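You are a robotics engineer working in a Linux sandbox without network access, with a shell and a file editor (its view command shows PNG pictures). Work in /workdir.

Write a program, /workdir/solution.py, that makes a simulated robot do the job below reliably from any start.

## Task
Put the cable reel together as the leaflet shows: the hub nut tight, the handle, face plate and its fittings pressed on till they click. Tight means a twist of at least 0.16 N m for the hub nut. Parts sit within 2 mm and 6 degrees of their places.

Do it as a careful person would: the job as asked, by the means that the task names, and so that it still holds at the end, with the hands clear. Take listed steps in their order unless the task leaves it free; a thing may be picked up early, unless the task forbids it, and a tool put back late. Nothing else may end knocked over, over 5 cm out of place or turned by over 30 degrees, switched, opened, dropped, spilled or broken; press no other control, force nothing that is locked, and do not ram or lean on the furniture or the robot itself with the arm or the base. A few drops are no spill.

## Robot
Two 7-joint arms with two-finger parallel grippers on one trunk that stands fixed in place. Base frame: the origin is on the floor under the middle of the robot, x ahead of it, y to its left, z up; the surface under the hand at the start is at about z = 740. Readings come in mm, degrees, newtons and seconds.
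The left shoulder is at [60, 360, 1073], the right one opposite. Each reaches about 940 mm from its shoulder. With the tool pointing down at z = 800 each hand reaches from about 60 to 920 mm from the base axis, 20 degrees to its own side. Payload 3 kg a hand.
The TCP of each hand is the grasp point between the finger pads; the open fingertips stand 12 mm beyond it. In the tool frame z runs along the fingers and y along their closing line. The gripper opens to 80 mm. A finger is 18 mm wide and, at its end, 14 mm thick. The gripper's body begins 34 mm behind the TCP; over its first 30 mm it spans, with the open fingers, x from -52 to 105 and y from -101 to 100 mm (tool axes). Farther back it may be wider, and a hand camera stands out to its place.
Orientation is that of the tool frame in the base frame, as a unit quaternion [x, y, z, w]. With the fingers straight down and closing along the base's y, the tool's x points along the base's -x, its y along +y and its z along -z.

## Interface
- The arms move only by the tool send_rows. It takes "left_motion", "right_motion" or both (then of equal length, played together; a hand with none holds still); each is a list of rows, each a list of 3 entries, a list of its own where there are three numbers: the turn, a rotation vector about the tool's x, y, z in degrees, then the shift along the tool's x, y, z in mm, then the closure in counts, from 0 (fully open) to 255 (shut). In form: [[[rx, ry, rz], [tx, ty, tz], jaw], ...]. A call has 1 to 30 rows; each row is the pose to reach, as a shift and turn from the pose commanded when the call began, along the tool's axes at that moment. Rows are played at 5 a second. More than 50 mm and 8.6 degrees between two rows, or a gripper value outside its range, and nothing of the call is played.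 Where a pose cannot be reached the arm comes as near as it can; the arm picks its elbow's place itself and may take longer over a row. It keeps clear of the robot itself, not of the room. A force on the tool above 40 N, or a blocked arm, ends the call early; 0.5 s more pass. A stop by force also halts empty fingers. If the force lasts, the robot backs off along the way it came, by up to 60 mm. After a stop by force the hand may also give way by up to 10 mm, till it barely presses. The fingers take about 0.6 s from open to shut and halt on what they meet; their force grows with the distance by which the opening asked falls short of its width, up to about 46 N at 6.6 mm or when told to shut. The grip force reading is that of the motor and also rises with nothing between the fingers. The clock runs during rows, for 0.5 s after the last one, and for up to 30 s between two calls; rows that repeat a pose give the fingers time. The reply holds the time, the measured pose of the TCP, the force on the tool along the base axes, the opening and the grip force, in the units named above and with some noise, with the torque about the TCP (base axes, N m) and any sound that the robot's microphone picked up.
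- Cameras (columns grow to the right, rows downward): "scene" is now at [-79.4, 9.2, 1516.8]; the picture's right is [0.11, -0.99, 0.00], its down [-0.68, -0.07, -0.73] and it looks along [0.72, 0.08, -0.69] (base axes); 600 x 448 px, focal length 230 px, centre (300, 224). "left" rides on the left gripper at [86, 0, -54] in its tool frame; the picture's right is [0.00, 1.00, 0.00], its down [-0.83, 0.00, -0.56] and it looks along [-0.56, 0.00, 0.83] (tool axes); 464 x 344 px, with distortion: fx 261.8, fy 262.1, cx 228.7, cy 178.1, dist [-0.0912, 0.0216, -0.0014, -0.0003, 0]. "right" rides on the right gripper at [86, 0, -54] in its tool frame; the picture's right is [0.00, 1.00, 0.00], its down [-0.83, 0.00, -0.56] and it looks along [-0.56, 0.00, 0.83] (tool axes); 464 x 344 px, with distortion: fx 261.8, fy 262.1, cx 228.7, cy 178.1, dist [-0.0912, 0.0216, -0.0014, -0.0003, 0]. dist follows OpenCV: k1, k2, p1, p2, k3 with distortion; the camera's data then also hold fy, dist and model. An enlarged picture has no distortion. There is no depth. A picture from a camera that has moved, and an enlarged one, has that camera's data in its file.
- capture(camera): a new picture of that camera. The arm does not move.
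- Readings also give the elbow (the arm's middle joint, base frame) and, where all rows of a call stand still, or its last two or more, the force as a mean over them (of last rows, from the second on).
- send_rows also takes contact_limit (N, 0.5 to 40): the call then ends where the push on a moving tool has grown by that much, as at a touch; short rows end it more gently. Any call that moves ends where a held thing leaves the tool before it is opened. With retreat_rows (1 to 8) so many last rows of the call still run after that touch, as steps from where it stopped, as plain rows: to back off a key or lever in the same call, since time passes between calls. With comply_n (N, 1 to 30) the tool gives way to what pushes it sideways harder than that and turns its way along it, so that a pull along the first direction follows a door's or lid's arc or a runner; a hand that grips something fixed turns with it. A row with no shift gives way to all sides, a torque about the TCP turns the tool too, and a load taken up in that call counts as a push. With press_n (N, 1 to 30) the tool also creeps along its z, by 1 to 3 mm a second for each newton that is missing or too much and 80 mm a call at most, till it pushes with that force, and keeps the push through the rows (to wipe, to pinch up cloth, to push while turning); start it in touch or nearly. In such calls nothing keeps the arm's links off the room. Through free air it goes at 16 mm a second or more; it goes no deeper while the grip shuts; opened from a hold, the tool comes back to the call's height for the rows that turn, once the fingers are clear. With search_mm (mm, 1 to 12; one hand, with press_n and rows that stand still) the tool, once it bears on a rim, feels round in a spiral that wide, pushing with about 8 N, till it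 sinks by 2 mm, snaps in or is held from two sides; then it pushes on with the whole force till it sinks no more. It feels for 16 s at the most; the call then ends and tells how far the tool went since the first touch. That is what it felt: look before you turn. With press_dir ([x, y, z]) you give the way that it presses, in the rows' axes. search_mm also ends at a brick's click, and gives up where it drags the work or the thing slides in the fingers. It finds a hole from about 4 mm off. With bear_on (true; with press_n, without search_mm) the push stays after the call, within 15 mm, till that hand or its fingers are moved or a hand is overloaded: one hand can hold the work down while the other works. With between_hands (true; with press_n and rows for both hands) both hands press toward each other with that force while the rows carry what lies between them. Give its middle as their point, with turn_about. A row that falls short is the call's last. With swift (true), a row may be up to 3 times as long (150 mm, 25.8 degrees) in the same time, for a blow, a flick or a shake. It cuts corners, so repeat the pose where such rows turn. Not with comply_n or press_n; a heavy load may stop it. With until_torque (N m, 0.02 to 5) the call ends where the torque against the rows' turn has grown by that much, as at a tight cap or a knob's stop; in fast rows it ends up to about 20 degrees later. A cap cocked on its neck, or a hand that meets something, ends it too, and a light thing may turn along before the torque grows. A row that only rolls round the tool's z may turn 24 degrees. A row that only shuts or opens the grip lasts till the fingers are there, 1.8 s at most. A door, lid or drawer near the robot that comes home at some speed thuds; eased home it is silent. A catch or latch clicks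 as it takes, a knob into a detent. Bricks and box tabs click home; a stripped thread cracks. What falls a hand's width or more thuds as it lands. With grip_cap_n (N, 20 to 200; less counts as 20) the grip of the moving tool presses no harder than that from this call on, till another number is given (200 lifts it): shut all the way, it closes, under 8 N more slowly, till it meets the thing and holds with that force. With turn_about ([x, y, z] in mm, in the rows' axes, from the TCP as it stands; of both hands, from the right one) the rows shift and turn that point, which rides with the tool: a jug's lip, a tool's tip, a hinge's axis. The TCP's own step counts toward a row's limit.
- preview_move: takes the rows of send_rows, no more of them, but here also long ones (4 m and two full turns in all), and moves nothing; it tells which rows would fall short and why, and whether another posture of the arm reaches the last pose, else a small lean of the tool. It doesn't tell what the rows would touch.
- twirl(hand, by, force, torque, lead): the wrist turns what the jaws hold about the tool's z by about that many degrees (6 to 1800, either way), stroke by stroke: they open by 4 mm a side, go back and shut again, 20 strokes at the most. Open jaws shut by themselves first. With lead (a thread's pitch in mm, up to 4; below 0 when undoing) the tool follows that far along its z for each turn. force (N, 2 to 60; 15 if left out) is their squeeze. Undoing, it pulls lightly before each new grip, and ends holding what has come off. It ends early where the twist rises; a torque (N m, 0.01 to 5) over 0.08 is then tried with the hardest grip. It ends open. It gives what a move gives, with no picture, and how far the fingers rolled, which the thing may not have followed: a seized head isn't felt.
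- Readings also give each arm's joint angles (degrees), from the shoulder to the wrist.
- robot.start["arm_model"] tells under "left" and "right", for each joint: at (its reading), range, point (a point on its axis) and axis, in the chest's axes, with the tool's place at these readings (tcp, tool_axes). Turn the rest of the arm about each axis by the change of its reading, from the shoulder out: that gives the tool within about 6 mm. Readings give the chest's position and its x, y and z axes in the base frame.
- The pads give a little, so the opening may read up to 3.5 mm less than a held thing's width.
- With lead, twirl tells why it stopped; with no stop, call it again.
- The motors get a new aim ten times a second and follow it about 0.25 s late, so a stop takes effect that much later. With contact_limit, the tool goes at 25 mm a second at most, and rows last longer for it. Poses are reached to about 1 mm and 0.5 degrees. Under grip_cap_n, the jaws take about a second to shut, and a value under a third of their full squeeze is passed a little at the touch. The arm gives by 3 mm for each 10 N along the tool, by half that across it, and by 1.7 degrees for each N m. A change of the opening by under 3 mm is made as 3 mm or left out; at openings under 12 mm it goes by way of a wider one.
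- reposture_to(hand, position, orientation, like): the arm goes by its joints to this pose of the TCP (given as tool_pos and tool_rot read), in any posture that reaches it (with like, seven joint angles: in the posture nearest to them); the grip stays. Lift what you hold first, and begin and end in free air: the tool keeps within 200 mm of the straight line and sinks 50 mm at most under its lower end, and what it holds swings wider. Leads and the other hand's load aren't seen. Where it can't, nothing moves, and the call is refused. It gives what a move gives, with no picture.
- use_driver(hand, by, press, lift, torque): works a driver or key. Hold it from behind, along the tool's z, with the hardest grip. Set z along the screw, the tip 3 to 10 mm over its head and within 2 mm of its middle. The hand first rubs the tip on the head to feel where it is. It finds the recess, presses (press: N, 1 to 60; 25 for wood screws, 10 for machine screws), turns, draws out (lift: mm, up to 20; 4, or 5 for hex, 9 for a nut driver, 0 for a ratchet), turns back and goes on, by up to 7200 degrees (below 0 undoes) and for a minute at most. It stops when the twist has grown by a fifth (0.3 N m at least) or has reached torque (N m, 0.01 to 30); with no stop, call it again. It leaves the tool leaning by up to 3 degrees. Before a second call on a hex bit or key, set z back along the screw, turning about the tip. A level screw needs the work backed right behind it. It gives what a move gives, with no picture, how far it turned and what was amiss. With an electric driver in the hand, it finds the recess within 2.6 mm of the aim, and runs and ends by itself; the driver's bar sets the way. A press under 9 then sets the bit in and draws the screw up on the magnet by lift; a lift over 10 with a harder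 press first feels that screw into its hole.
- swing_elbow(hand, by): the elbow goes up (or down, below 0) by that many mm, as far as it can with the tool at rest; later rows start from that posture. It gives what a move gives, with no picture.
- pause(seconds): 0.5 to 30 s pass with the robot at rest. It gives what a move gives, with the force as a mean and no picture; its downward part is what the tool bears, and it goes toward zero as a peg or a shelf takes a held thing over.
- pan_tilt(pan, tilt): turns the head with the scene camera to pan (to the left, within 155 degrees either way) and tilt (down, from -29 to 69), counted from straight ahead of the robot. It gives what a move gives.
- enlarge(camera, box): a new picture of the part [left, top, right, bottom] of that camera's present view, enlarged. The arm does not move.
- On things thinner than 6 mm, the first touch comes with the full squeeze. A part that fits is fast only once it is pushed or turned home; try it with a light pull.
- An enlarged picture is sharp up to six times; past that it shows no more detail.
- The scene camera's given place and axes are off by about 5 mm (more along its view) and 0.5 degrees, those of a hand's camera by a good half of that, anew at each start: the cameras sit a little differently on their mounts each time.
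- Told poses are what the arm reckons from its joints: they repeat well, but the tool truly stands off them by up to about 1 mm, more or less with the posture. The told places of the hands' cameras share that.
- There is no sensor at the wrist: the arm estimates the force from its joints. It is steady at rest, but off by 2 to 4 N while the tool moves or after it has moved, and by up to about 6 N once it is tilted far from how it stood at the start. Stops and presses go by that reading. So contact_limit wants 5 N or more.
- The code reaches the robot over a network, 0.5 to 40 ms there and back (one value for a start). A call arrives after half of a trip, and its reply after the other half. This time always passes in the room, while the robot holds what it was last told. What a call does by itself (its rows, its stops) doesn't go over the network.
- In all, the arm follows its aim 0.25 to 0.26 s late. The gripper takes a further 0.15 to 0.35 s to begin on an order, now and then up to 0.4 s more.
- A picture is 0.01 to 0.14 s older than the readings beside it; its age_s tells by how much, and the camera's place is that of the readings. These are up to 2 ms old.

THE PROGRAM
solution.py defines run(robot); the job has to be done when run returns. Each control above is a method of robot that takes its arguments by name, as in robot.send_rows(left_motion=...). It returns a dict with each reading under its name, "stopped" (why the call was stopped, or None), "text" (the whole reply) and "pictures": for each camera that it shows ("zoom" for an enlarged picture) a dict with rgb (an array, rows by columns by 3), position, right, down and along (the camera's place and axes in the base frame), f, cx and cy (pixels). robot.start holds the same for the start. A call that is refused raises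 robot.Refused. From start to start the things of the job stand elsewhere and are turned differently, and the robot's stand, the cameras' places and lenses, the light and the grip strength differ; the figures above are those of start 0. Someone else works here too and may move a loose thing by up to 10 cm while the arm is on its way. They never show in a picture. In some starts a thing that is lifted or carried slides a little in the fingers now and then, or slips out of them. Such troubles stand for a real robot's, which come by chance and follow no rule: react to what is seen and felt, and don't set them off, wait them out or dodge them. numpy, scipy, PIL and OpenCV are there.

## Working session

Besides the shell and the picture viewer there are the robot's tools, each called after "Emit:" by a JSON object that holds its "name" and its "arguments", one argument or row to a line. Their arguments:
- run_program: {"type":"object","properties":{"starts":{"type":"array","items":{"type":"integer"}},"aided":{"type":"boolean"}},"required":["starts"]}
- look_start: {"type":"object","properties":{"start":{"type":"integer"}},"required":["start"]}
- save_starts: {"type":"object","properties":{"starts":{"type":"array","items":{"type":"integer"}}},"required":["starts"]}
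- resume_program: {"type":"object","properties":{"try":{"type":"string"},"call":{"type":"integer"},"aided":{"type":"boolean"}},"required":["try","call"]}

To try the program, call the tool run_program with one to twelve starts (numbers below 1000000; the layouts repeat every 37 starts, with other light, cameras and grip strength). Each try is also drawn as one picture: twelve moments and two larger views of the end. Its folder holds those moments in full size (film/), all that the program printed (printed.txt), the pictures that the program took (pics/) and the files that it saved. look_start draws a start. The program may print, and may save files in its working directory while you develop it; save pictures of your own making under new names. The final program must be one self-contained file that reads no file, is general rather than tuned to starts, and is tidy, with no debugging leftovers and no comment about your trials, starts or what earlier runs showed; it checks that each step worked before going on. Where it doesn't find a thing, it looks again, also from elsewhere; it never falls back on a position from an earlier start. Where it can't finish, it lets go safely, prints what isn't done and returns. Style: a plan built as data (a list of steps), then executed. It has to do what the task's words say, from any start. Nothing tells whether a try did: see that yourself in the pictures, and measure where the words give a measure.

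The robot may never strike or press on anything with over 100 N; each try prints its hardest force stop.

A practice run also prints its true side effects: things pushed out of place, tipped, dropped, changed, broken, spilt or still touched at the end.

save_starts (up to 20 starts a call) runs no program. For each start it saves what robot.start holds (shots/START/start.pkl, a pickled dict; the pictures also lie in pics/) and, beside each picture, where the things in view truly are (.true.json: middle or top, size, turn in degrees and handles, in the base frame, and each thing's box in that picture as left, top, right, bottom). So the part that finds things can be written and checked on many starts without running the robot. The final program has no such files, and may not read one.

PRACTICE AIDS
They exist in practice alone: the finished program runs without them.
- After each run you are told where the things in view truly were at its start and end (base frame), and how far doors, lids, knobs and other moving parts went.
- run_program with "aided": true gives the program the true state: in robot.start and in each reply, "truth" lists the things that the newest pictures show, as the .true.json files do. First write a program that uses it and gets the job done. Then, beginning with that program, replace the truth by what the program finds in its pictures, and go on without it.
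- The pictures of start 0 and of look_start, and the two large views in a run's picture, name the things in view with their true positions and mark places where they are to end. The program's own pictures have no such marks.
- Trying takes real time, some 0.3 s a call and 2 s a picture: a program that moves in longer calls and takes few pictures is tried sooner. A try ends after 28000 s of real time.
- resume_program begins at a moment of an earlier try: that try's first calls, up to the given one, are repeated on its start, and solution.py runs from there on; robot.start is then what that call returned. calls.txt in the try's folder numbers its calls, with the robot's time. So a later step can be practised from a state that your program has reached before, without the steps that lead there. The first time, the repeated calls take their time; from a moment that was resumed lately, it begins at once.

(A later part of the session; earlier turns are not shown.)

```bash
cd /workdir && wc -l src/*.py && ls runs | tail -20
```

```text
   124 src/a_geo.py
   177 src/b_shapes.py
    93 src/c_parts.py
   143 src/d_vision.py
   204 src/e_arm.py
   136 src/f_kinds.py
   139 src/g_world.py
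   276 src/h_search.py
   274 src/i_planner.py
    77 src/j_mover.py
   238 src/k_eyes.py
   412 src/l_skills.py
    69 src/m_plan.py
  2362 total
026_start16
026_start17
026_start18
026_start19
027_start37
027_start38
027_start40
027_start41
027_start42
027_start44
027_start48
027_start53
028_start40
028_start41
028_start42
028_start44
028_start45
028_start46
028_start49
028_start53
```

```bash
cd /workdir && cat src/i_planner.py
```

```text
# ---------------------------------------------------------------- choosing hands, grasps and ways

RELAY_PRICE = 6.0       # of putting a part down to take it anew
REEL_RIM = np.array([94 * compass(angle) for angle in range(0, 360, 10)])
REEL_BOW = np.vstack([slab(-53, 53, -147, -147, 0, 0, 12)] + [slab(s * 53, s * 53, -135, -90, 0, 0, 12) for s in SIDES])
REEL_FEET = np.array([(0, 0, 0), (-45, -105, 0), (45, -105, 0)])


def arm_prices(hand, tools):
    """How awkward each tool pose is; infinite where it can't be taken."""
    prices = np.full(len(tools), np.inf)
    live = np.flatnonzero((tools[:, 2, 2] < -0.45) & (abs(tools[:, 2, 1]) < 0.5))
    lean, slant = np.degrees(np.arccos(-tools[live, 2, 2].clip(-1))), abs(tools[live, 2, 1])
    prices[live] = hand.strain(tools[live]) + (lean / 40) ** 2 + (slant > 0.25) * 40 * slant
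    return prices


def tool_prices(hand, relief, tools, gaps):
    """How awkward and how crowded each tool pose is."""
    prices = arm_prices(hand, tools)
    for gap in np.unique(gaps):
        for points, limits in ((finger_points(gap), ((1.5, -0.3, np.inf), (3, -0.3, 2.5), (6, -0.3, 0.7))),
                               (BODY_POINTS, ((6, -1.5, np.inf), (9, -5, 1.5)))):
            live = np.flatnonzero(np.isfinite(prices) & (gaps == gap))
            world = spread(tools[live], points)
            for margin, depth, price in limits:
                prices[live[relief.intrusion(world, margin) > depth]] += price
    return prices


def grasp_prices(hand, relief, kind, poses, wanted=slice(None)):
    """For each of the kind's grasps its price at the best of some equivalent poses of the part, and that pose."""
    grasps, widths, _ = kind.grasps
    prices = np.full((len(poses), len(grasps)), np.inf)
    tools = (poses[:, None] @ grasps[wanted]).reshape(-1, 4, 4)
    gaps = np.tile(opening_for(widths[wanted]), len(poses))
    prices[:, wanted] = tool_prices(hand, relief, tools, gaps).reshape(len(poses), -1)
    return prices.min(0), poses[prices.argmin(0)]


def sighting(point, distance, leans):
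    """Tool poses all round, at which the hand's camera looks at a point from a distance."""
    return (np.array([tool_pose(point, yaw, lean) for yaw in range(0, 360, 20) for lean in leans])
            @ shift(*-place(CAMERA_MOUNT, (0, 0, distance))))


def cheapest(prices, count):
    order = np.argsort(prices)[:count]
    return order[np.isfinite(prices[order])]


@dataclass
class Hop:
    """One carry of a part by one hand."""
    price: float
    hand: Hand = None
    grasp: np.ndarray = None    # the tool in the part's frame
    width: float = 0.0
    start: np.ndarray = None    # poses of the part
    end: np.ndarray = None
    is_last: bool = True


def price_of(hop):
    return hop.price


class Planner:
    def __init__(self, bench, hands):
        self.bench, self.hands = bench, hands

    def route(self, part, goal, favourite=None):
        """The first hop of the best way to bring a part to its goal: straight there, or to a place to take it anew."""
        kind, relief, symmetries = part.kind, self.bench.relief(part), np.array(part.kind.symmetries)
        grasps, widths, holds = kind.grasps
        takes, starts, gives, ends = {}, {}, {}, {}
        for hand in self.hands:
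            takes[hand], starts[hand] = grasp_prices(hand, relief, kind, kind.tidied(part.pose) @ symmetries)
            gives[hand], ends[hand] = grasp_prices(hand, relief, kind, goal @ symmetries)
            takes[hand] += 1.5 * (hand is not favourite)
            gives[hand] += kind.fitting_prices

        def hop(hand, prices, poses, is_last):
            k = np.argmin(takes[hand] + prices)
            return Hop(takes[hand][k] + prices[k], hand, grasps[k], widths[k], starts[hand][k], poses[k], is_last)

        best = min((hop(hand, gives[hand], ends[hand], True) for hand in self.hands), key=price_of)
        easiest_take, easiest_give = (min(prices.min() for prices in table.values()) for table in (takes, gives))
        if best.price < RELAY_PRICE + easiest_take + 1 or not np.isfinite(easiest_take + easiest_give):
            return best
        for rest in self.rests(part, goal, relief, takes, gives):
            onward = min(np.min(grasp_prices(hand, relief, kind, rest @ symmetries, cheapest(gives[hand], 60))[0] + gives[hand])
                         for hand in self.hands)
            onward = RELAY_PRICE + min(onward, 30 + tilt_of(kind.tidied(rest)) / 6)
            for hand, slope in itertools.product(self.hands, kind.slopes):
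                tipped = shift(*kind.solid.middle) @ rot_y(slope) @ shift(*-kind.solid.middle)
                extra = holds + onward + 0.1 * abs(slope)
                prices, poses = grasp_prices(hand, relief, kind, shift(z=0.5 + 0.13 * abs(slope)) @ rest @ symmetries @ tipped,
                                             np.flatnonzero(takes[hand] + extra < best.price))
                best = min(best, hop(hand, prices + extra, poses, False), key=price_of)
        return best

    def aside(self, part):
        """A hop that takes a part to a free place on the board."""
        for spot in self.spots_near(part, self.hands):
            hop = self.route(part, shift(z=0.5) @ part.kind.at_rest(levelled(part.kind.tidied(part.pose)), spot))
            if np.isfinite(hop.price):
                return hop
        return Hop(np.inf)

    def hindrance(self, part):
        """A loose neighbour that hems a part in and can be taken away, if there is one."""
        bench, poses = self.bench, part.kind.tidied(part.pose) @ np.array(part.kind.symmetries)

        def distance(other):
            return norm(other.middle - part.middle) - other.kind.solid.radius

        def price_without(*others):
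            relief = bench.relief(part, *others)
            return min(grasp_prices(hand, relief, part.kind, poses)[0].min() for hand in self.hands)

        near = [other for other in bench.others(part) if other.root.kind is not REEL_SHELL and distance(other) < 110]
        near.sort(key=lambda other: min(price_without(other), 50) + distance(other) / 50)
        if price_without(*near) < price_without() - 10:
            return next((other for other in near if np.isfinite(self.aside(other).price)), None)
        return None

    def spots_near(self, part, hands):
        def pricing(spots):
            return np.linalg.norm(spots - part.middle, axis=1) / 100 + np.min([reach_price(hand, spots) for hand in hands], 0)

        return self.spots(part, self.bench.relief(), pricing, 6)

    def spots(self, part, relief, pricing, most):
        """The best few places on the board with room to put a part down."""
        solid = part.kind.solid
        spots = place(self.bench.board, lattice(*(np.arange(-half, half, 10) for half in BOARD_HALF), [0]))
        size = np.linalg.norm((solid.creases[:, :3] - solid.middle)[:, :2 if solid.radius > 40 else 3], axis=1).max()
        room, inside = relief.room(spots) - size, -self.bench.overhang(spots).max(1) - min(size, 40)
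        prices = np.minimum(pricing(spots), 50) + np.exp(2 - room / 25) + np.exp(1 - inside / 15)
        return spots[peaks(np.where((room > 8) & (inside > 10), 100 - prices, 0), spots, 70, most)]

    def rests(self, part, goal, relief, takes, gives):
        """Poses at which a part could be put down on its way."""
        def pricing(spots):
            way = np.linalg.norm(spots - part.middle, axis=1) + np.linalg.norm(spots - goal[:3, 3], axis=1)
            return way / 300 + sum(np.min([prices[hand].min() + reach_price(hand, spots, 660) for hand in self.hands], 0)
                                   for prices in (takes, gives))

        for spot, (stance, period) in itertools.product(self.spots(part, relief, pricing, 4), part.kind.stances[:2]):
            for yaw in range(0, 360, 360 if part.kind.is_round and not period else 30):
                yield part.kind.at_rest(rot_z(yaw) @ stance, spot)

    def way_out(self, hand, part):
        """A pose at which the hand can put down the part that it holds."""
        kind, relief, spots = part.kind, self.bench.relief(), self.spots_near(part, [hand])
        up = kind.stance_of(part.pose)[0]
        turns = [rot_z(yaw) @ turn for yaw in range(0, 360, 15) for turn in (swung(up, UP), part.pose)]
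        poses = np.array([kind.at_rest(turn, spot) for spot in spots for turn in turns]).reshape(-1, 4, 4)
        tools = shift(z=1.5) @ poses @ inverse(part.placing)
        prices = tool_prices(hand, relief, tools, np.full(len(tools), opening_for(hand.gap)))
        prices += [kind.stance_of(pose)[1] / 3 + norm(turn_between(part.pose, pose)) / 180 for pose in poses]
        if not np.isfinite(prices).any():
            raise Setback(f"there is no place to put the {kind.name} down")
        return poses[prices.argmin()]

    def clearance(self, hand, start, end, gap):
        """The least height of the tool at which it and its load pass over all things between two poses."""
        points, load = np.vstack([finger_points(gap), BODY_POINTS]), self.bench.held_by(hand)
        if load:
            points = np.vstack([points, place(load.placing, load.kind.solid.skin[:900])])
        path = np.array([moved_to(pose, pose[:3, 3] * (1, 1, 0)) for pose in [start] + hand.line(start, end, 50)])
        return self.bench.relief().intrusion(spread(path, points), 9).max()

    def best_tool(self, tools, gap, without=(), favourite=None):
        """The price, hand and pose of the easiest among some tool poses."""
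        relief, tools = self.bench.relief(*without), np.array(tools)
        prices = np.array([tool_prices(hand, relief, tools, np.full(len(tools), gap)) + 1.5 * (hand is not favourite)
                           for hand in self.hands])
        side, k = np.unravel_index(prices.argmin(), prices.shape)
        return prices[side, k], self.hands[side], tools[k]

    def viewpoints(self, part, point, distance, favourite):
        """A hand, and two tool poses from which it sees a point of a part from different sides, and an end of it."""
        tools = sighting(point, distance, (-15, 0, 15, 30))
        relief, turns, sights = self.bench.relief(part), tools[:, :3, :3], tools[:, :3, :3] @ CAMERA_MOUNT[:3, 2]
        hidden = relief.intrusion(point - sights[:, None] * np.arange(18, distance, 4)[:, None], 6) > 0
        sidelong = abs(sights @ part.pose[:3, 2]) < 0.45
        alike, options = sights @ sights.T > np.cos(np.radians(35)), []
        for hand in self.hands:
            prices = tool_prices(hand, relief, shift(z=-12) @ tools, np.full(len(tools), 60)) + 8 * hidden
            pairs = (np.add.outer(prices, prices) + 12 * alike + 6 * np.outer(sidelong, sidelong)
                     + 0.5 * (3 - np.einsum("aij,bij->ab", turns, turns)))
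            first, second = np.unravel_index(pairs.argmin(), pairs.shape)
            options.append((pairs.min() + 2 * (hand is not favourite), hand, tools[first], tools[second]))
        return min(options, key=lambda option: option[0])

    def better_place(self, shell, work):
        """The member and hop by which to slide the reel to where some work is easier, or None if it should stay.

        work: loose parts, each with its seat in the shell's frame.
        """
        bench, members = self.bench, self.bench.joined_to(shell)
        relief, here = bench.relief(*members), shell.pose
        offsets, yaws = lattice(np.arange(-240, 241, 20), np.arange(-240, 241, 20), [0]), np.arange(-180, 180, 15)
        poses = np.tile([rot_z(yaw) @ moved_to(here, 0) for yaw in yaws], (len(offsets), 1, 1))
        poses[:, :3, 3] = here[:3, 3] + np.repeat(offsets, len(yaws), 0)
        effort = np.add.outer(np.linalg.norm(offsets, axis=1) / 150, abs(yaws) / 120).ravel()
        is_free = relief.room(spread(poses, np.vstack([REEL_RIM, REEL_BOW, REEL_BOW * (1, 1.12, 1)]))).min(1) > 8
        is_borne = (bench.overhang(spread(poses, REEL_FEET)).max(2) < (-55, -5, -5)).all(1)
        prices = np.where(effort == 0, 8.0 * ~is_free + 8.0 * ~is_borne, np.where(is_free & is_borne, 4 + effort, np.inf))
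        poses, effort, prices = (column[np.isfinite(prices)] for column in (poses, effort, prices))
        prices += np.min([reach_price(hand, poses[:, :3, 3]) for hand in self.hands], 0)
        prices += sum(self.work_prices(part, poses @ seat, relief) for part, seat in work)
        for part, _ in work:
            prices += (np.maximum(185 - np.linalg.norm(poses[:, :2, 3] - part.middle[:2], axis=1), 0) / 30) ** 2
        body = np.vstack([REEL_RIM, REEL_BOW if len(members) > 1 else REEL_BOW[REEL_BOW[:, 1] > -115]])
        for k in cheapest(prices, 1500):
            if effort[k] == 0:
                return None
            room = relief.room(spread(np.array([slid(here, poses[k], share) for share in np.linspace(0, 1, 20)]), body))
            if room.min() >= min(7, room[0].min()):
                member, hop = self.slide(members, poses[k] @ inverse(here), relief)
                if hop.price < 14:
                    return member, hop
        return None

    def work_prices(self, part, goals, surroundings):
        """A rough price of bringing a part to each of many goals."""
        kind, relief, symmetries = part.kind, self.bench.relief(part), np.array(part.kind.symmetries)
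        (grasps, widths, _), prices = kind.grasps, np.full(len(goals), 60.0)
        for hand in self.hands:
            direct = grasp_prices(hand, relief, kind, kind.tidied(part.pose) @ symmetries)[0] + kind.fitting_prices
            for takes in (direct, RELAY_PRICE + kind.solid.radius / 6 + kind.fitting_prices):
                order = cheapest(takes, 60)
                for k in order[np.sort(np.unique(grasps[order, :3, :3].round(1), axis=0, return_index=True)[1])[:6]]:
                    corners = hand_corners(opening_for(widths[k]))
                    for symmetry in symmetries[:len(ALL_ROUND):6 if kind.is_round else 1]:
                        live = np.flatnonzero(takes[k] < prices)
                        tools = goals[live] @ (symmetry @ grasps[k])
                        offers = takes[k] + arm_prices(hand, tools)
                        better = np.flatnonzero(offers < prices[live])
                        better = better[surroundings.intrusion(spread(tools[better], corners), 8) < -1]
                        prices[live[better]] = offers[better]
        return prices

    def slide(self, members, motion, relief):
        """The part by which the reel is best given a motion, and the hop for it."""
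        options = []
        for member, hand in itertools.product(members, self.hands):
            if member.kind in (REEL_SHELL, CARRYING_HANDLE):
                grasps, widths, holds = member.kind.grasps
                start, end = member.pose, motion @ member.pose
                prices = holds + grasp_prices(hand, relief, member.kind, end[None], np.flatnonzero(holds < 0.5))[0]
                if np.isfinite(prices).any():
                    prices += grasp_prices(hand, self.bench.relief(member), member.kind, start[None], cheapest(prices, 200))[0]
                    rolls = [hand.sign * hand.posture(pose @ grasps)[3] for pose in (start, end)]
                    prices[abs(rolls[1] - rolls[0] - heading(motion[:3, 0])) > 90] = np.inf
                k = prices.argmin()
                options.append((member, Hop(prices[k], hand, grasps[k], widths[k], start, end)))
        return min(options, key=lambda option: option[1].price)


def reach_price(hand, points, easy=690):
    """A rough price of working at the points, from their distance alone."""
    return (np.maximum(np.linalg.norm((points - hand.shoulder)[..., :2], axis=-1) - easy, 0) / 30) ** 2


def slid(start, end, share):
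    """A pose on the way between two poses that differ by a level shift and turn."""
    turn = heading((end @ inverse(start))[:3, 0])
    return moved_to(rot_z(share * turn) @ start, start[:3, 3] + share * (end[:3, 3] - start[:3, 3]))
```

```bash
cd /workdir && cat src/l_skills.py
```

```text
# ---------------------------------------------------------------- the work itself

THREAD_PITCH = 1.25
TIGHT = 0.4         # N m to which the nut is drawn, well over what is asked
HOVER = 60          # from where a hand looks at what it is about to take


@dataclass
class Clip:
    """How a part is pressed on till it clicks."""
    point: tuple                # of the part, for the fingertips to press on
    gap: float                  # between the fingertips
    in_hand: bool = True        # whether it is first pressed as it is held


@dataclass(eq=False)
class Fitting:
    """A part's place on the reel, and how it gets there."""
    kind: Kind
    host: Kind
    seat: np.ndarray            # in the host's frame
    entry: float                # height over the seat at which it first meets the host
    drop: float = 0.0           # height over the seat at which it is let go
    perch: float = 0.0          # height over the seat at which it then stays
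    snug: float = 3.0           # how much higher it may stick, though it has found its way
    clip: Clip = None
    part: Part = None

    @property
    def in_shell(self):
        return self.seat if self.host is REEL_SHELL else PLATE_SEAT @ self.seat

    def holds(self, pose):
        """Whether a part at that pose in the host's frame is in this place."""
        middle = self.kind.solid.middle
        x, y, z = place(pose, middle) - place(self.seat, middle)
        return np.hypot(x, y) < 2.5 and -2.5 < z < self.perch + self.snug and tilt_of(self.kind.tidied(pose)) < 7


class Fitter:
    def __init__(self, robot):
        self.link, self.bench = Link(robot), Bench()
        self.mover = Mover(self.link, self.bench)
        self.planner, self.eyes = self.mover.planner, Eyes(self.link, self.bench, self.mover)
        self.clipped = []       # the fittings so far that click
        self.is_upset = False   # whether a setback has yet to be recovered from

    # ------------------------------------------------------------ finding

    def survey(self):
        self.eyes.survey()

    def host(self, kind):
        if not any(part.kind is kind for part in self.bench.parts):
            self.eyes.find(kind)
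        return self.bench.the(kind)

    def go_to_see(self, part, side=0, hand=None):
        """Bring a camera to one of two good views of a part; returns its hand."""
        distance, top = 130 + 1.2 * part.kind.solid.radius, place(part.pose, (*part.kind.solid.middle[:2], part.kind.solid.high[2]))
        _, hand, *tools = self.planner.viewpoints(part, top, distance, hand or self.mover.active)
        self.mover.travel(hand, tools[side], gap=60)
        return hand

    def look_from_above(self, part, hand=None, slack=(3, 3, 0.3, 0.1, 0.1, 3), reach=4):
        """Go and look at a part on the bench; returns whether it is there."""
        return self.eyes.look(self.go_to_see(part, hand=hand), part, slack, reach)

    def sight_reel(self, hand=None):
        """Make sure where the reel stands, finding it anew if it has been moved."""
        shell = self.host(REEL_SHELL)
        top = next((part for part in self.bench.joined_to(shell) if part.kind is FACE_PLATE), shell)
        if not self.look_from_above(top, hand):
            self.eyes.find_reel(shell)
            if not self.look_from_above(top, hand):
                raise Setback("the reel isn't to be seen")

    # ------------------------------------------------------------ carrying

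    def fetch(self, fitting):
        """Get the part for a fitting into a hand, well held; returns it with its seat, turned to suit that hand."""
        kind, host = fitting.kind, self.host(fitting.host)
        for _ in range(16):
            if self.mover.active.upper_arm_twist > 70:
                self.mover.park(self.mover.active)
            if not self.bench.loose(kind) or (kind in self.bench.last_seen and kind in self.bench.missing()):
                self.eyes.find(kind, host.pose @ shift(z=fitting.perch) @ fitting.seat)
            goal, parts = shift(z=fitting.drop) @ host.pose @ fitting.seat, self.bench.loose(kind)
            on_reel = [part for part in parts if norm((part.middle - host.pose[:3, 3])[:2]) < 88 + kind.solid.high[0]]
            hop, part = min(((self.planner.route(part, goal, self.mover.active), part) for part in on_reel or parts),
                            key=lambda pair: min(pair[0].price, 99) - 3 * pair[1].is_sure)
            if not part.is_sure:
                self.eyes.inspect(part)
            elif fitting.holds(inverse(host.pose) @ part.pose):
                return part, fitting.seat
            elif on_reel and kind is FACE_PLATE:
                self.set_aside(part)
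            elif not np.isfinite(hop.price):
                self.clear_way(fitting, part)
            elif self.take(part, hop):
                if hop.is_last:
                    return part, fitting.seat @ inverse(goal) @ hop.end
                self.put_down(part, hop.end)
        raise Setback(f"the {kind.name} can't be got into a good hold")

    def clear_way(self, fitting, part):
        """Move what keeps a part from being taken to its place: a loose neighbour, or else the reel."""
        neighbour = self.planner.hindrance(part)
        if neighbour is None:
            self.make_room([fitting])
            part.is_sure = False
            raise Setback(f"there is no way to take the {part.kind.name} to its place")
        self.set_aside(neighbour)

    def set_aside(self, part):
        """Move a loose part to a free place on the board."""
        if self.eyes.make_sure(part):
            hop = self.planner.aside(part)
            if np.isfinite(hop.price) and self.take(part, hop):
                self.put_down(part, hop.end)

    def secure(self):
        """Bring onto the board what lies between it and the table's front edge, and might roll off."""
        def at_risk():
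            return [part for part in self.bench.parts
                    if part.kind.is_plug and place(inverse(self.bench.board), part.middle)[0] < 3 - BOARD_HALF[0]]

        for _ in range(3):
            for part in at_risk():
                self.set_aside(part)

    def approach(self, part, hop):
        """Bring the open fingers around a part, after a look at it; returns whether it still lay as it seemed to."""
        hand, mover, axis = hop.hand, self.mover, part.pose[:3, 2]
        grasp = inverse(part.pose) @ hop.start @ hop.grasp
        hover = part.pose @ grasp @ shift(z=-HOVER - 0.5 * part.kind.solid.radius)
        hover[2, 3] = max(hover[2, 3], self.planner.clearance(hand, hover, hover, 60) + 20)
        mover.travel(hand, hover, gap=max(opening_for(hop.width), 40))
        lies_flat = part.kind.stance_of(part.pose)[1] < 0.5
        if not self.eyes.look(hand, part, (3, 3, 0.3, 0.1, 0.1, 4) if lies_flat else (1.5, 1.5, 0.7, 1.5, 1.5, 2), 3.5):
            part.is_sure = False
            return False
        if axis @ part.pose[:3, 2] < 0:
            return False
        if part.kind.is_round:
            part.seen_at(moved_to(swung(hop.start[:3, 2] * np.sign(hop.start[:3, 2] @ part.pose[:3, 2]), part.pose[:3, 2])
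                                  @ hop.start @ hop.grasp @ inverse(grasp), part.pose[:3, 3]))
        tool = part.pose @ grasp
        mover.travel(hand, shift(z=22) @ tool, gap=opening_for(hop.width))
        if hand.creep(tool, 7) and hand.pose[2, 3] > tool[2, 3] + 1.5:
            part.is_sure = False
            raise Setback(f"the fingers met something over the {part.kind.name}")
        hand.settle(tool, tolerance=0.5, tries=2)
        return True

    def take(self, part, hop):
        hand = hop.hand
        if part.kind is FACE_PLATE and hop.is_last:
            self.sight_reel(hand)       # the plate, once held, hides it
        grasp = inverse(part.pose) @ hop.start @ hop.grasp
        if not self.approach(part, hop):
            return False
        self.mover.grip(hand, part, hop.width)
        part.placing = part.pose @ grasp @ inverse(hop.grasp)
        part.hand_over(holder=hand)
        part.placing[1, 3] = inverse(hop.grasp)[1, 3]
        self.mover.lift(hand, 15, 60)
        return True

    def put_down(self, part, pose):
        """Set the held part on the board at about that pose."""
        hand, kind = part.holder, part.kind
        self.mover.travel(hand, shift(z=20) @ pose @ inverse(part.placing))
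        tool = pose @ inverse(part.placing)
        self.eyes.look_in_hand(hand, part)
        lowest = place(tool @ part.placing, kind.solid.creases[:, :3])[:, 2].min()
        hand.creep(shift(z=BOARD_TOP + 0.2 - lowest) @ tool, 6)
        self.mover.check_load(hand)
        self.mover.release(hand, part)
        part.placing = self.bench.settled(kind, part.pose, 30)
        part.is_sure = kind.stance_of(part.pose)[1] < 0.5
        self.mover.lift(hand, 25)

    def clear_hands(self):
        """After a setback: put down what is held, and come away."""
        for hand in self.mover.hands:
            part, hand.aim = self.bench.held_by(hand), hand.pose
            if part:
                self.mover.lift(hand, 25, 50)
                self.put_down(part, self.planner.way_out(hand, part))
                part.is_sure = False
            elif hand.pose[2, 3] < SAFE_HEIGHT:
                if hand.reading("grip_force") > 5 and hand.gap > 2:
                    hand.open_to(min(hand.gap + 9, 80))
                hand.move(shift(z=SAFE_HEIGHT - hand.aim[2, 3]) @ hand.aim, speed=80)

    def recover(self):
        """Start afresh, with empty hands and a new look at the reel, unless a large part may have fallen on it."""
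        self.withdraw()
        if not {FACE_PLATE, WINDING_DRUM} & set(self.bench.missing()):
            self.sight_reel()
        self.is_upset = False

    def withdraw(self):
        self.clear_hands()
        for hand in self.mover.hands:
            self.mover.park(hand)

    def make_room(self, fittings):
        """Slide the reel to where the coming fittings can be reached with ease, if it doesn't stand so."""
        self.sight_reel()
        shell, work = self.bench.the(REEL_SHELL), []
        for fitting in fittings:
            free = [part for part in self.bench.loose(fitting.kind) if all(part is not other for other, _ in work)]
            work += [(part, shift(z=fitting.drop) @ fitting.in_shell) for part in free[:1] if fitting.part is None]
        choice = self.planner.better_place(shell, work)
        if choice:
            member, hop = choice
            if not self.approach(member, hop):
                raise Setback("the reel isn't where it was")
            hand, start = hop.hand, shell.pose
            self.mover.grip(hand, member, hop.width)
            hold, end = inverse(start) @ shift(z=0.3) @ hand.aim, hop.end @ inverse(member.pose) @ start
            count = int(max(norm((end - start)[:3, 3]) / 10, norm(turn_between(start, end)) / 5)) + 2
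            stopped = hand.play([slid(start, end, share) @ hold for share in np.linspace(0, 1, count)])
            shell.seen_at(moved_to(levelled(hand.pose @ inverse(hold)), (*(hand.pose @ inverse(hold))[:2, 3], start[2, 3])))
            hand.open_to(opening_for(hop.width) + 2)
            self.mover.lift(hand, 35)
            self.sight_reel(hand)
            if stopped:
                raise Setback(f"the reel didn't slide freely ({stopped})")

    # ------------------------------------------------------------ fitting

    def fit_part(self, fitting):
        """Put a part in its place and, if it is one that clicks, press it home."""
        if fitting.clip and fitting not in self.clipped:
            self.clipped.append(fitting)
        if fitting.part is None:
            part, seat = self.fetch(fitting)
            if part.holder:
                self.insert(fitting, part, seat)
            part.host, part.placing, fitting.part = self.bench.the(fitting.host), shift(z=fitting.perch) @ seat, part
        self.confirm(fitting)
        self.press_home()

    def insert(self, fitting, part, seat):
        """Lower the held part into its place, feeling for the way if it stops short, and let it go."""
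        hand, mover, host = part.holder, self.mover, self.bench.the(fitting.host)

        def tool_at(height):
            return shift(z=height) @ host.pose @ seat @ inverse(part.placing)

        def rise():
            return part.pose[2, 3] - (host.pose @ seat)[2, 3]

        def is_in():
            return rise() < fitting.drop + fitting.snug or (fitting.clip and self.all_clicked())

        for twist in (0, 0, 1.5, -3):
            self.aim_at(part, host, tool_at(fitting.entry + (70 if part.kind is WINDING_DRUM else 25)))
            if not np.isfinite(tool_prices(hand, self.bench.relief(), tool_at(fitting.drop + 1)[None], np.array([hand.gap]))[0]):
                raise Setback(f"the {part.kind.name} sits badly in the fingers")
            seat = seat @ rot_z(twist)
            if hand.creep(tool_at(fitting.entry + 3), 8) and rise() > fitting.entry + 5:
                raise Setback(f"something is in the way of the {part.kind.name}")
            hand.settle(tool_at(fitting.entry + 3), part.placing[:3, 3], tries=3)
            end = fitting.drop or -2
            hand.creep(tool_at(end), 6)
            for feel in ({"comply_n": 1}, {"search_mm": 3}):
                if not is_in():
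                    hand.push(10, rows=4, **feel)
                    hand.ease()
                if not is_in():
                    hand.creep(shift(z=end - rise()) @ hand.aim, 6)
            mover.check_load(hand)
            if is_in() or rise() < fitting.entry - 10:
                break
            mover.lift(hand, fitting.entry + 6 - rise(), 40)
        else:
            raise Setback(f"the {part.kind.name} doesn't go into its place")
        if fitting.clip and fitting.clip.in_hand:
            self.bear_down(hand)
            hand.ease()
        mover.release(hand, part, host)
        mover.lift(hand, 30)

    def aim_at(self, part, host, tool):
        """From over the seat, see where the host is and how the part sits in the fingers."""
        hand = part.holder
        self.mover.travel(hand, tool)
        if not self.eyes.look_in_hand(hand, part):
            self.mover.check_load(hand)
            raise Setback(f"the {part.kind.name} can't be made out in the fingers")
        if part.kind is not FACE_PLATE and not self.eyes.look(hand, host, (1.5, 1.5, 0.3, 0.1, 0.1, 0.6)):
            raise Setback("the reel isn't where it was")

    def all_clicked(self):
        return self.link.clicks >= len(self.clipped)

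    def bear_down(self, hand):
        """Press down, harder and harder, until there is a click."""
        for force in (18, 30):
            if not self.all_clicked():
                hand.push(force, comply_n=1.5)

    def press_home(self):
        """Press on the clipped parts, the newest first, as long as a click is missing."""
        for fitting in reversed(self.clipped):
            if not self.all_clicked():
                self.poke(fitting)
        if not self.all_clicked():
            raise Setback(f"the {self.clipped[-1].kind.name} doesn't click")

    def poke(self, fitting):
        """Press on a placed part with the fingertips."""
        part, clip = fitting.part, fitting.clip
        yaws = range(0, 360, 15) if clip.gap == 0 else (90, 270) if part.kind is CARRYING_HANDLE else range(0, 360, 90)
        tools = [part.pose @ tool_pose(np.add(clip.point, 3 * UP), yaw, lean) @ shift(z=-FINGERTIP) for yaw in yaws for lean in (0, -8, 8)]
        price, hand, tool = self.planner.best_tool(tools, clip.gap, [part], self.mover.active)
        if not np.isfinite(price):
            raise Setback(f"the {part.kind.name} is out of reach for pressing")
        self.mover.travel(hand, shift(z=fitting.snug + 6) @ tool, gap=clip.gap)
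        hand.creep(shift(z=-8) @ tool, 6)
        for depth in (8, 14, 22):
            self.bear_down(hand)
            if not self.all_clicked():
                hand.play([shift(z=-depth) @ hand.aim] * 3)
        hand.ease()
        self.mover.go(hand, shift(z=30) @ tool, 60)

    def confirm(self, fitting):
        """See that a part sits in its place, from where the hand is, else from afresh; returns its height over the seat."""
        part, hand = fitting.part, self.mover.active
        self.mover.travel(hand, shift(z=25 + 0.6 * part.kind.solid.radius) @ hand.aim, gap=max(hand.gap, 40))
        for attempt in range(3):
            if attempt:
                self.sight_reel()
                hand = self.go_to_see(part, attempt - 1)
            view = self.eyes.view(hand, place(part.pose, part.kind.solid.creases[:, :3]), 8, part)
            result = self.eyes.refit(part, view, (0.7, 0.7, 3, 1.5, 1.5, 1.5), fitting.snug)
            if result.score > SEEN and fitting.holds(inverse(part.host.pose) @ result.pose):
                return result.pose[2, 3] - (part.host.pose @ fitting.seat)[2, 3]
        part.hand_over()
        part.placing, part.is_sure, fitting.part = result.pose if result.score > SEEN else part.pose, False, None
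        raise Setback(f"the {part.kind.name} doesn't sit in its place")

    # ------------------------------------------------------------ the nut and the plate's bearing

    def tighten(self, fitting):
        """Run the nut down, then draw it tight while pressing the reel onto the board."""
        if fitting.part is None:
            self.fit_part(fitting)
        nut, shell, hold = fitting.part, fitting.part.host, fitting.seat @ shift(z=11.5 + PAD_CENTRE)
        tools = [shell.pose @ hold @ tool_pose((0, 0, 0), yaw) for yaw in range(0, 360, 10)]
        hand = self.planner.best_tool(tools, 42, [nut], self.mover.active)[1]
        tool = min(tools, key=lambda pose: abs(hand.posture(pose[None])[3][0] + 45 - 85 * hand.sign))
        self.mover.travel(hand, shift(z=HOVER) @ tool, gap=42)
        if not self.eyes.look(hand, shell, (1.5, 1.5, 0.3, 0.1, 0.1, 0.6)):
            raise Setback("the reel isn't where it was")
        tool = moved_to(tool, (shell.pose @ hold)[:3, 3])
        for _ in range(10):
            self.mover.go(hand, shift(z=THREAD_PITCH) @ tool, 50)
            hand.settle(shift(z=THREAD_PITCH) @ tool, tolerance=0.4, tries=2)
            stopped = self.link.call("twirl", hand=hand.side, by=360, force=20, lead=THREAD_PITCH, torque=0.12)["stopped"]
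            hand.aim = hand.pose
            if stopped:
                nut.placing = fitting.seat
                break
        self.mover.go(hand, tool, 40)
        twist = self.draw_tight(hand, nut) if stopped else 0.0
        self.mover.lift(hand, 30)
        if self.confirm(fitting) > 4 or twist < TIGHT:
            raise Setback("the hub nut doesn't come tight")

    def draw_tight(self, hand, nut):
        """Turn the nut by small steps while bearing on it; returns the twist reached."""
        self.mover.grip(hand, nut, 31.2)
        slack, twist = hand.twist(), 0.0
        for _ in range(25):
            hand.play([hand.aim @ rot_z(2 if twist > 0.1 else 4)] * 3, press_n=15)
            twist = hand.twist() - slack
            if twist >= TIGHT:
                break
        hand.push(4)
        hand.open_to(42)
        return twist

    def align_plate(self):
        """The plate turns with the drum: if it has been turned, nudge a peg till its label is toward the handle again."""
        plate, handle = self.bench.the(FACE_PLATE), self.bench.the(CARRYING_HANDLE)
        pegs = [part for part in self.bench.parts if part.kind is WINDING_PEG]
        for _ in range(5):
            self.sight_reel()
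            seen = plate.pose
            if not self.look_from_above(handle, slack=(6, 6, 0.5, 0.2, 0.2, 4), reach=8):
                raise Setback("the handle isn't to be seen")
            bearing = np.clip(wrap(heading(place(inverse(seen), handle.middle)) + 90), -25, 25)
            plate.seen_at(seen)
            if abs(bearing) < 2.5:
                return
            tools = [tool_pose(peg.middle + 8 * UP, heading(peg.middle - plate.middle) + yaw, lean)
                     for peg in pegs for yaw in (0, 180) for lean in (-15, 0, 15)]
            _, hand, tool = self.planner.best_tool(tools, 20, pegs, self.mover.active)
            self.mover.travel(hand, shift(z=22) @ tool, gap=20)
            if not hand.creep(tool, 7):
                hand.creep(seen @ rot_z(bearing + 2.3 * np.sign(bearing)) @ inverse(seen) @ tool, 15)
                plate.seen_at(seen @ rot_z(bearing))
            self.mover.lift(hand, 30)
        raise Setback("the face plate's label doesn't point to the handle")
```

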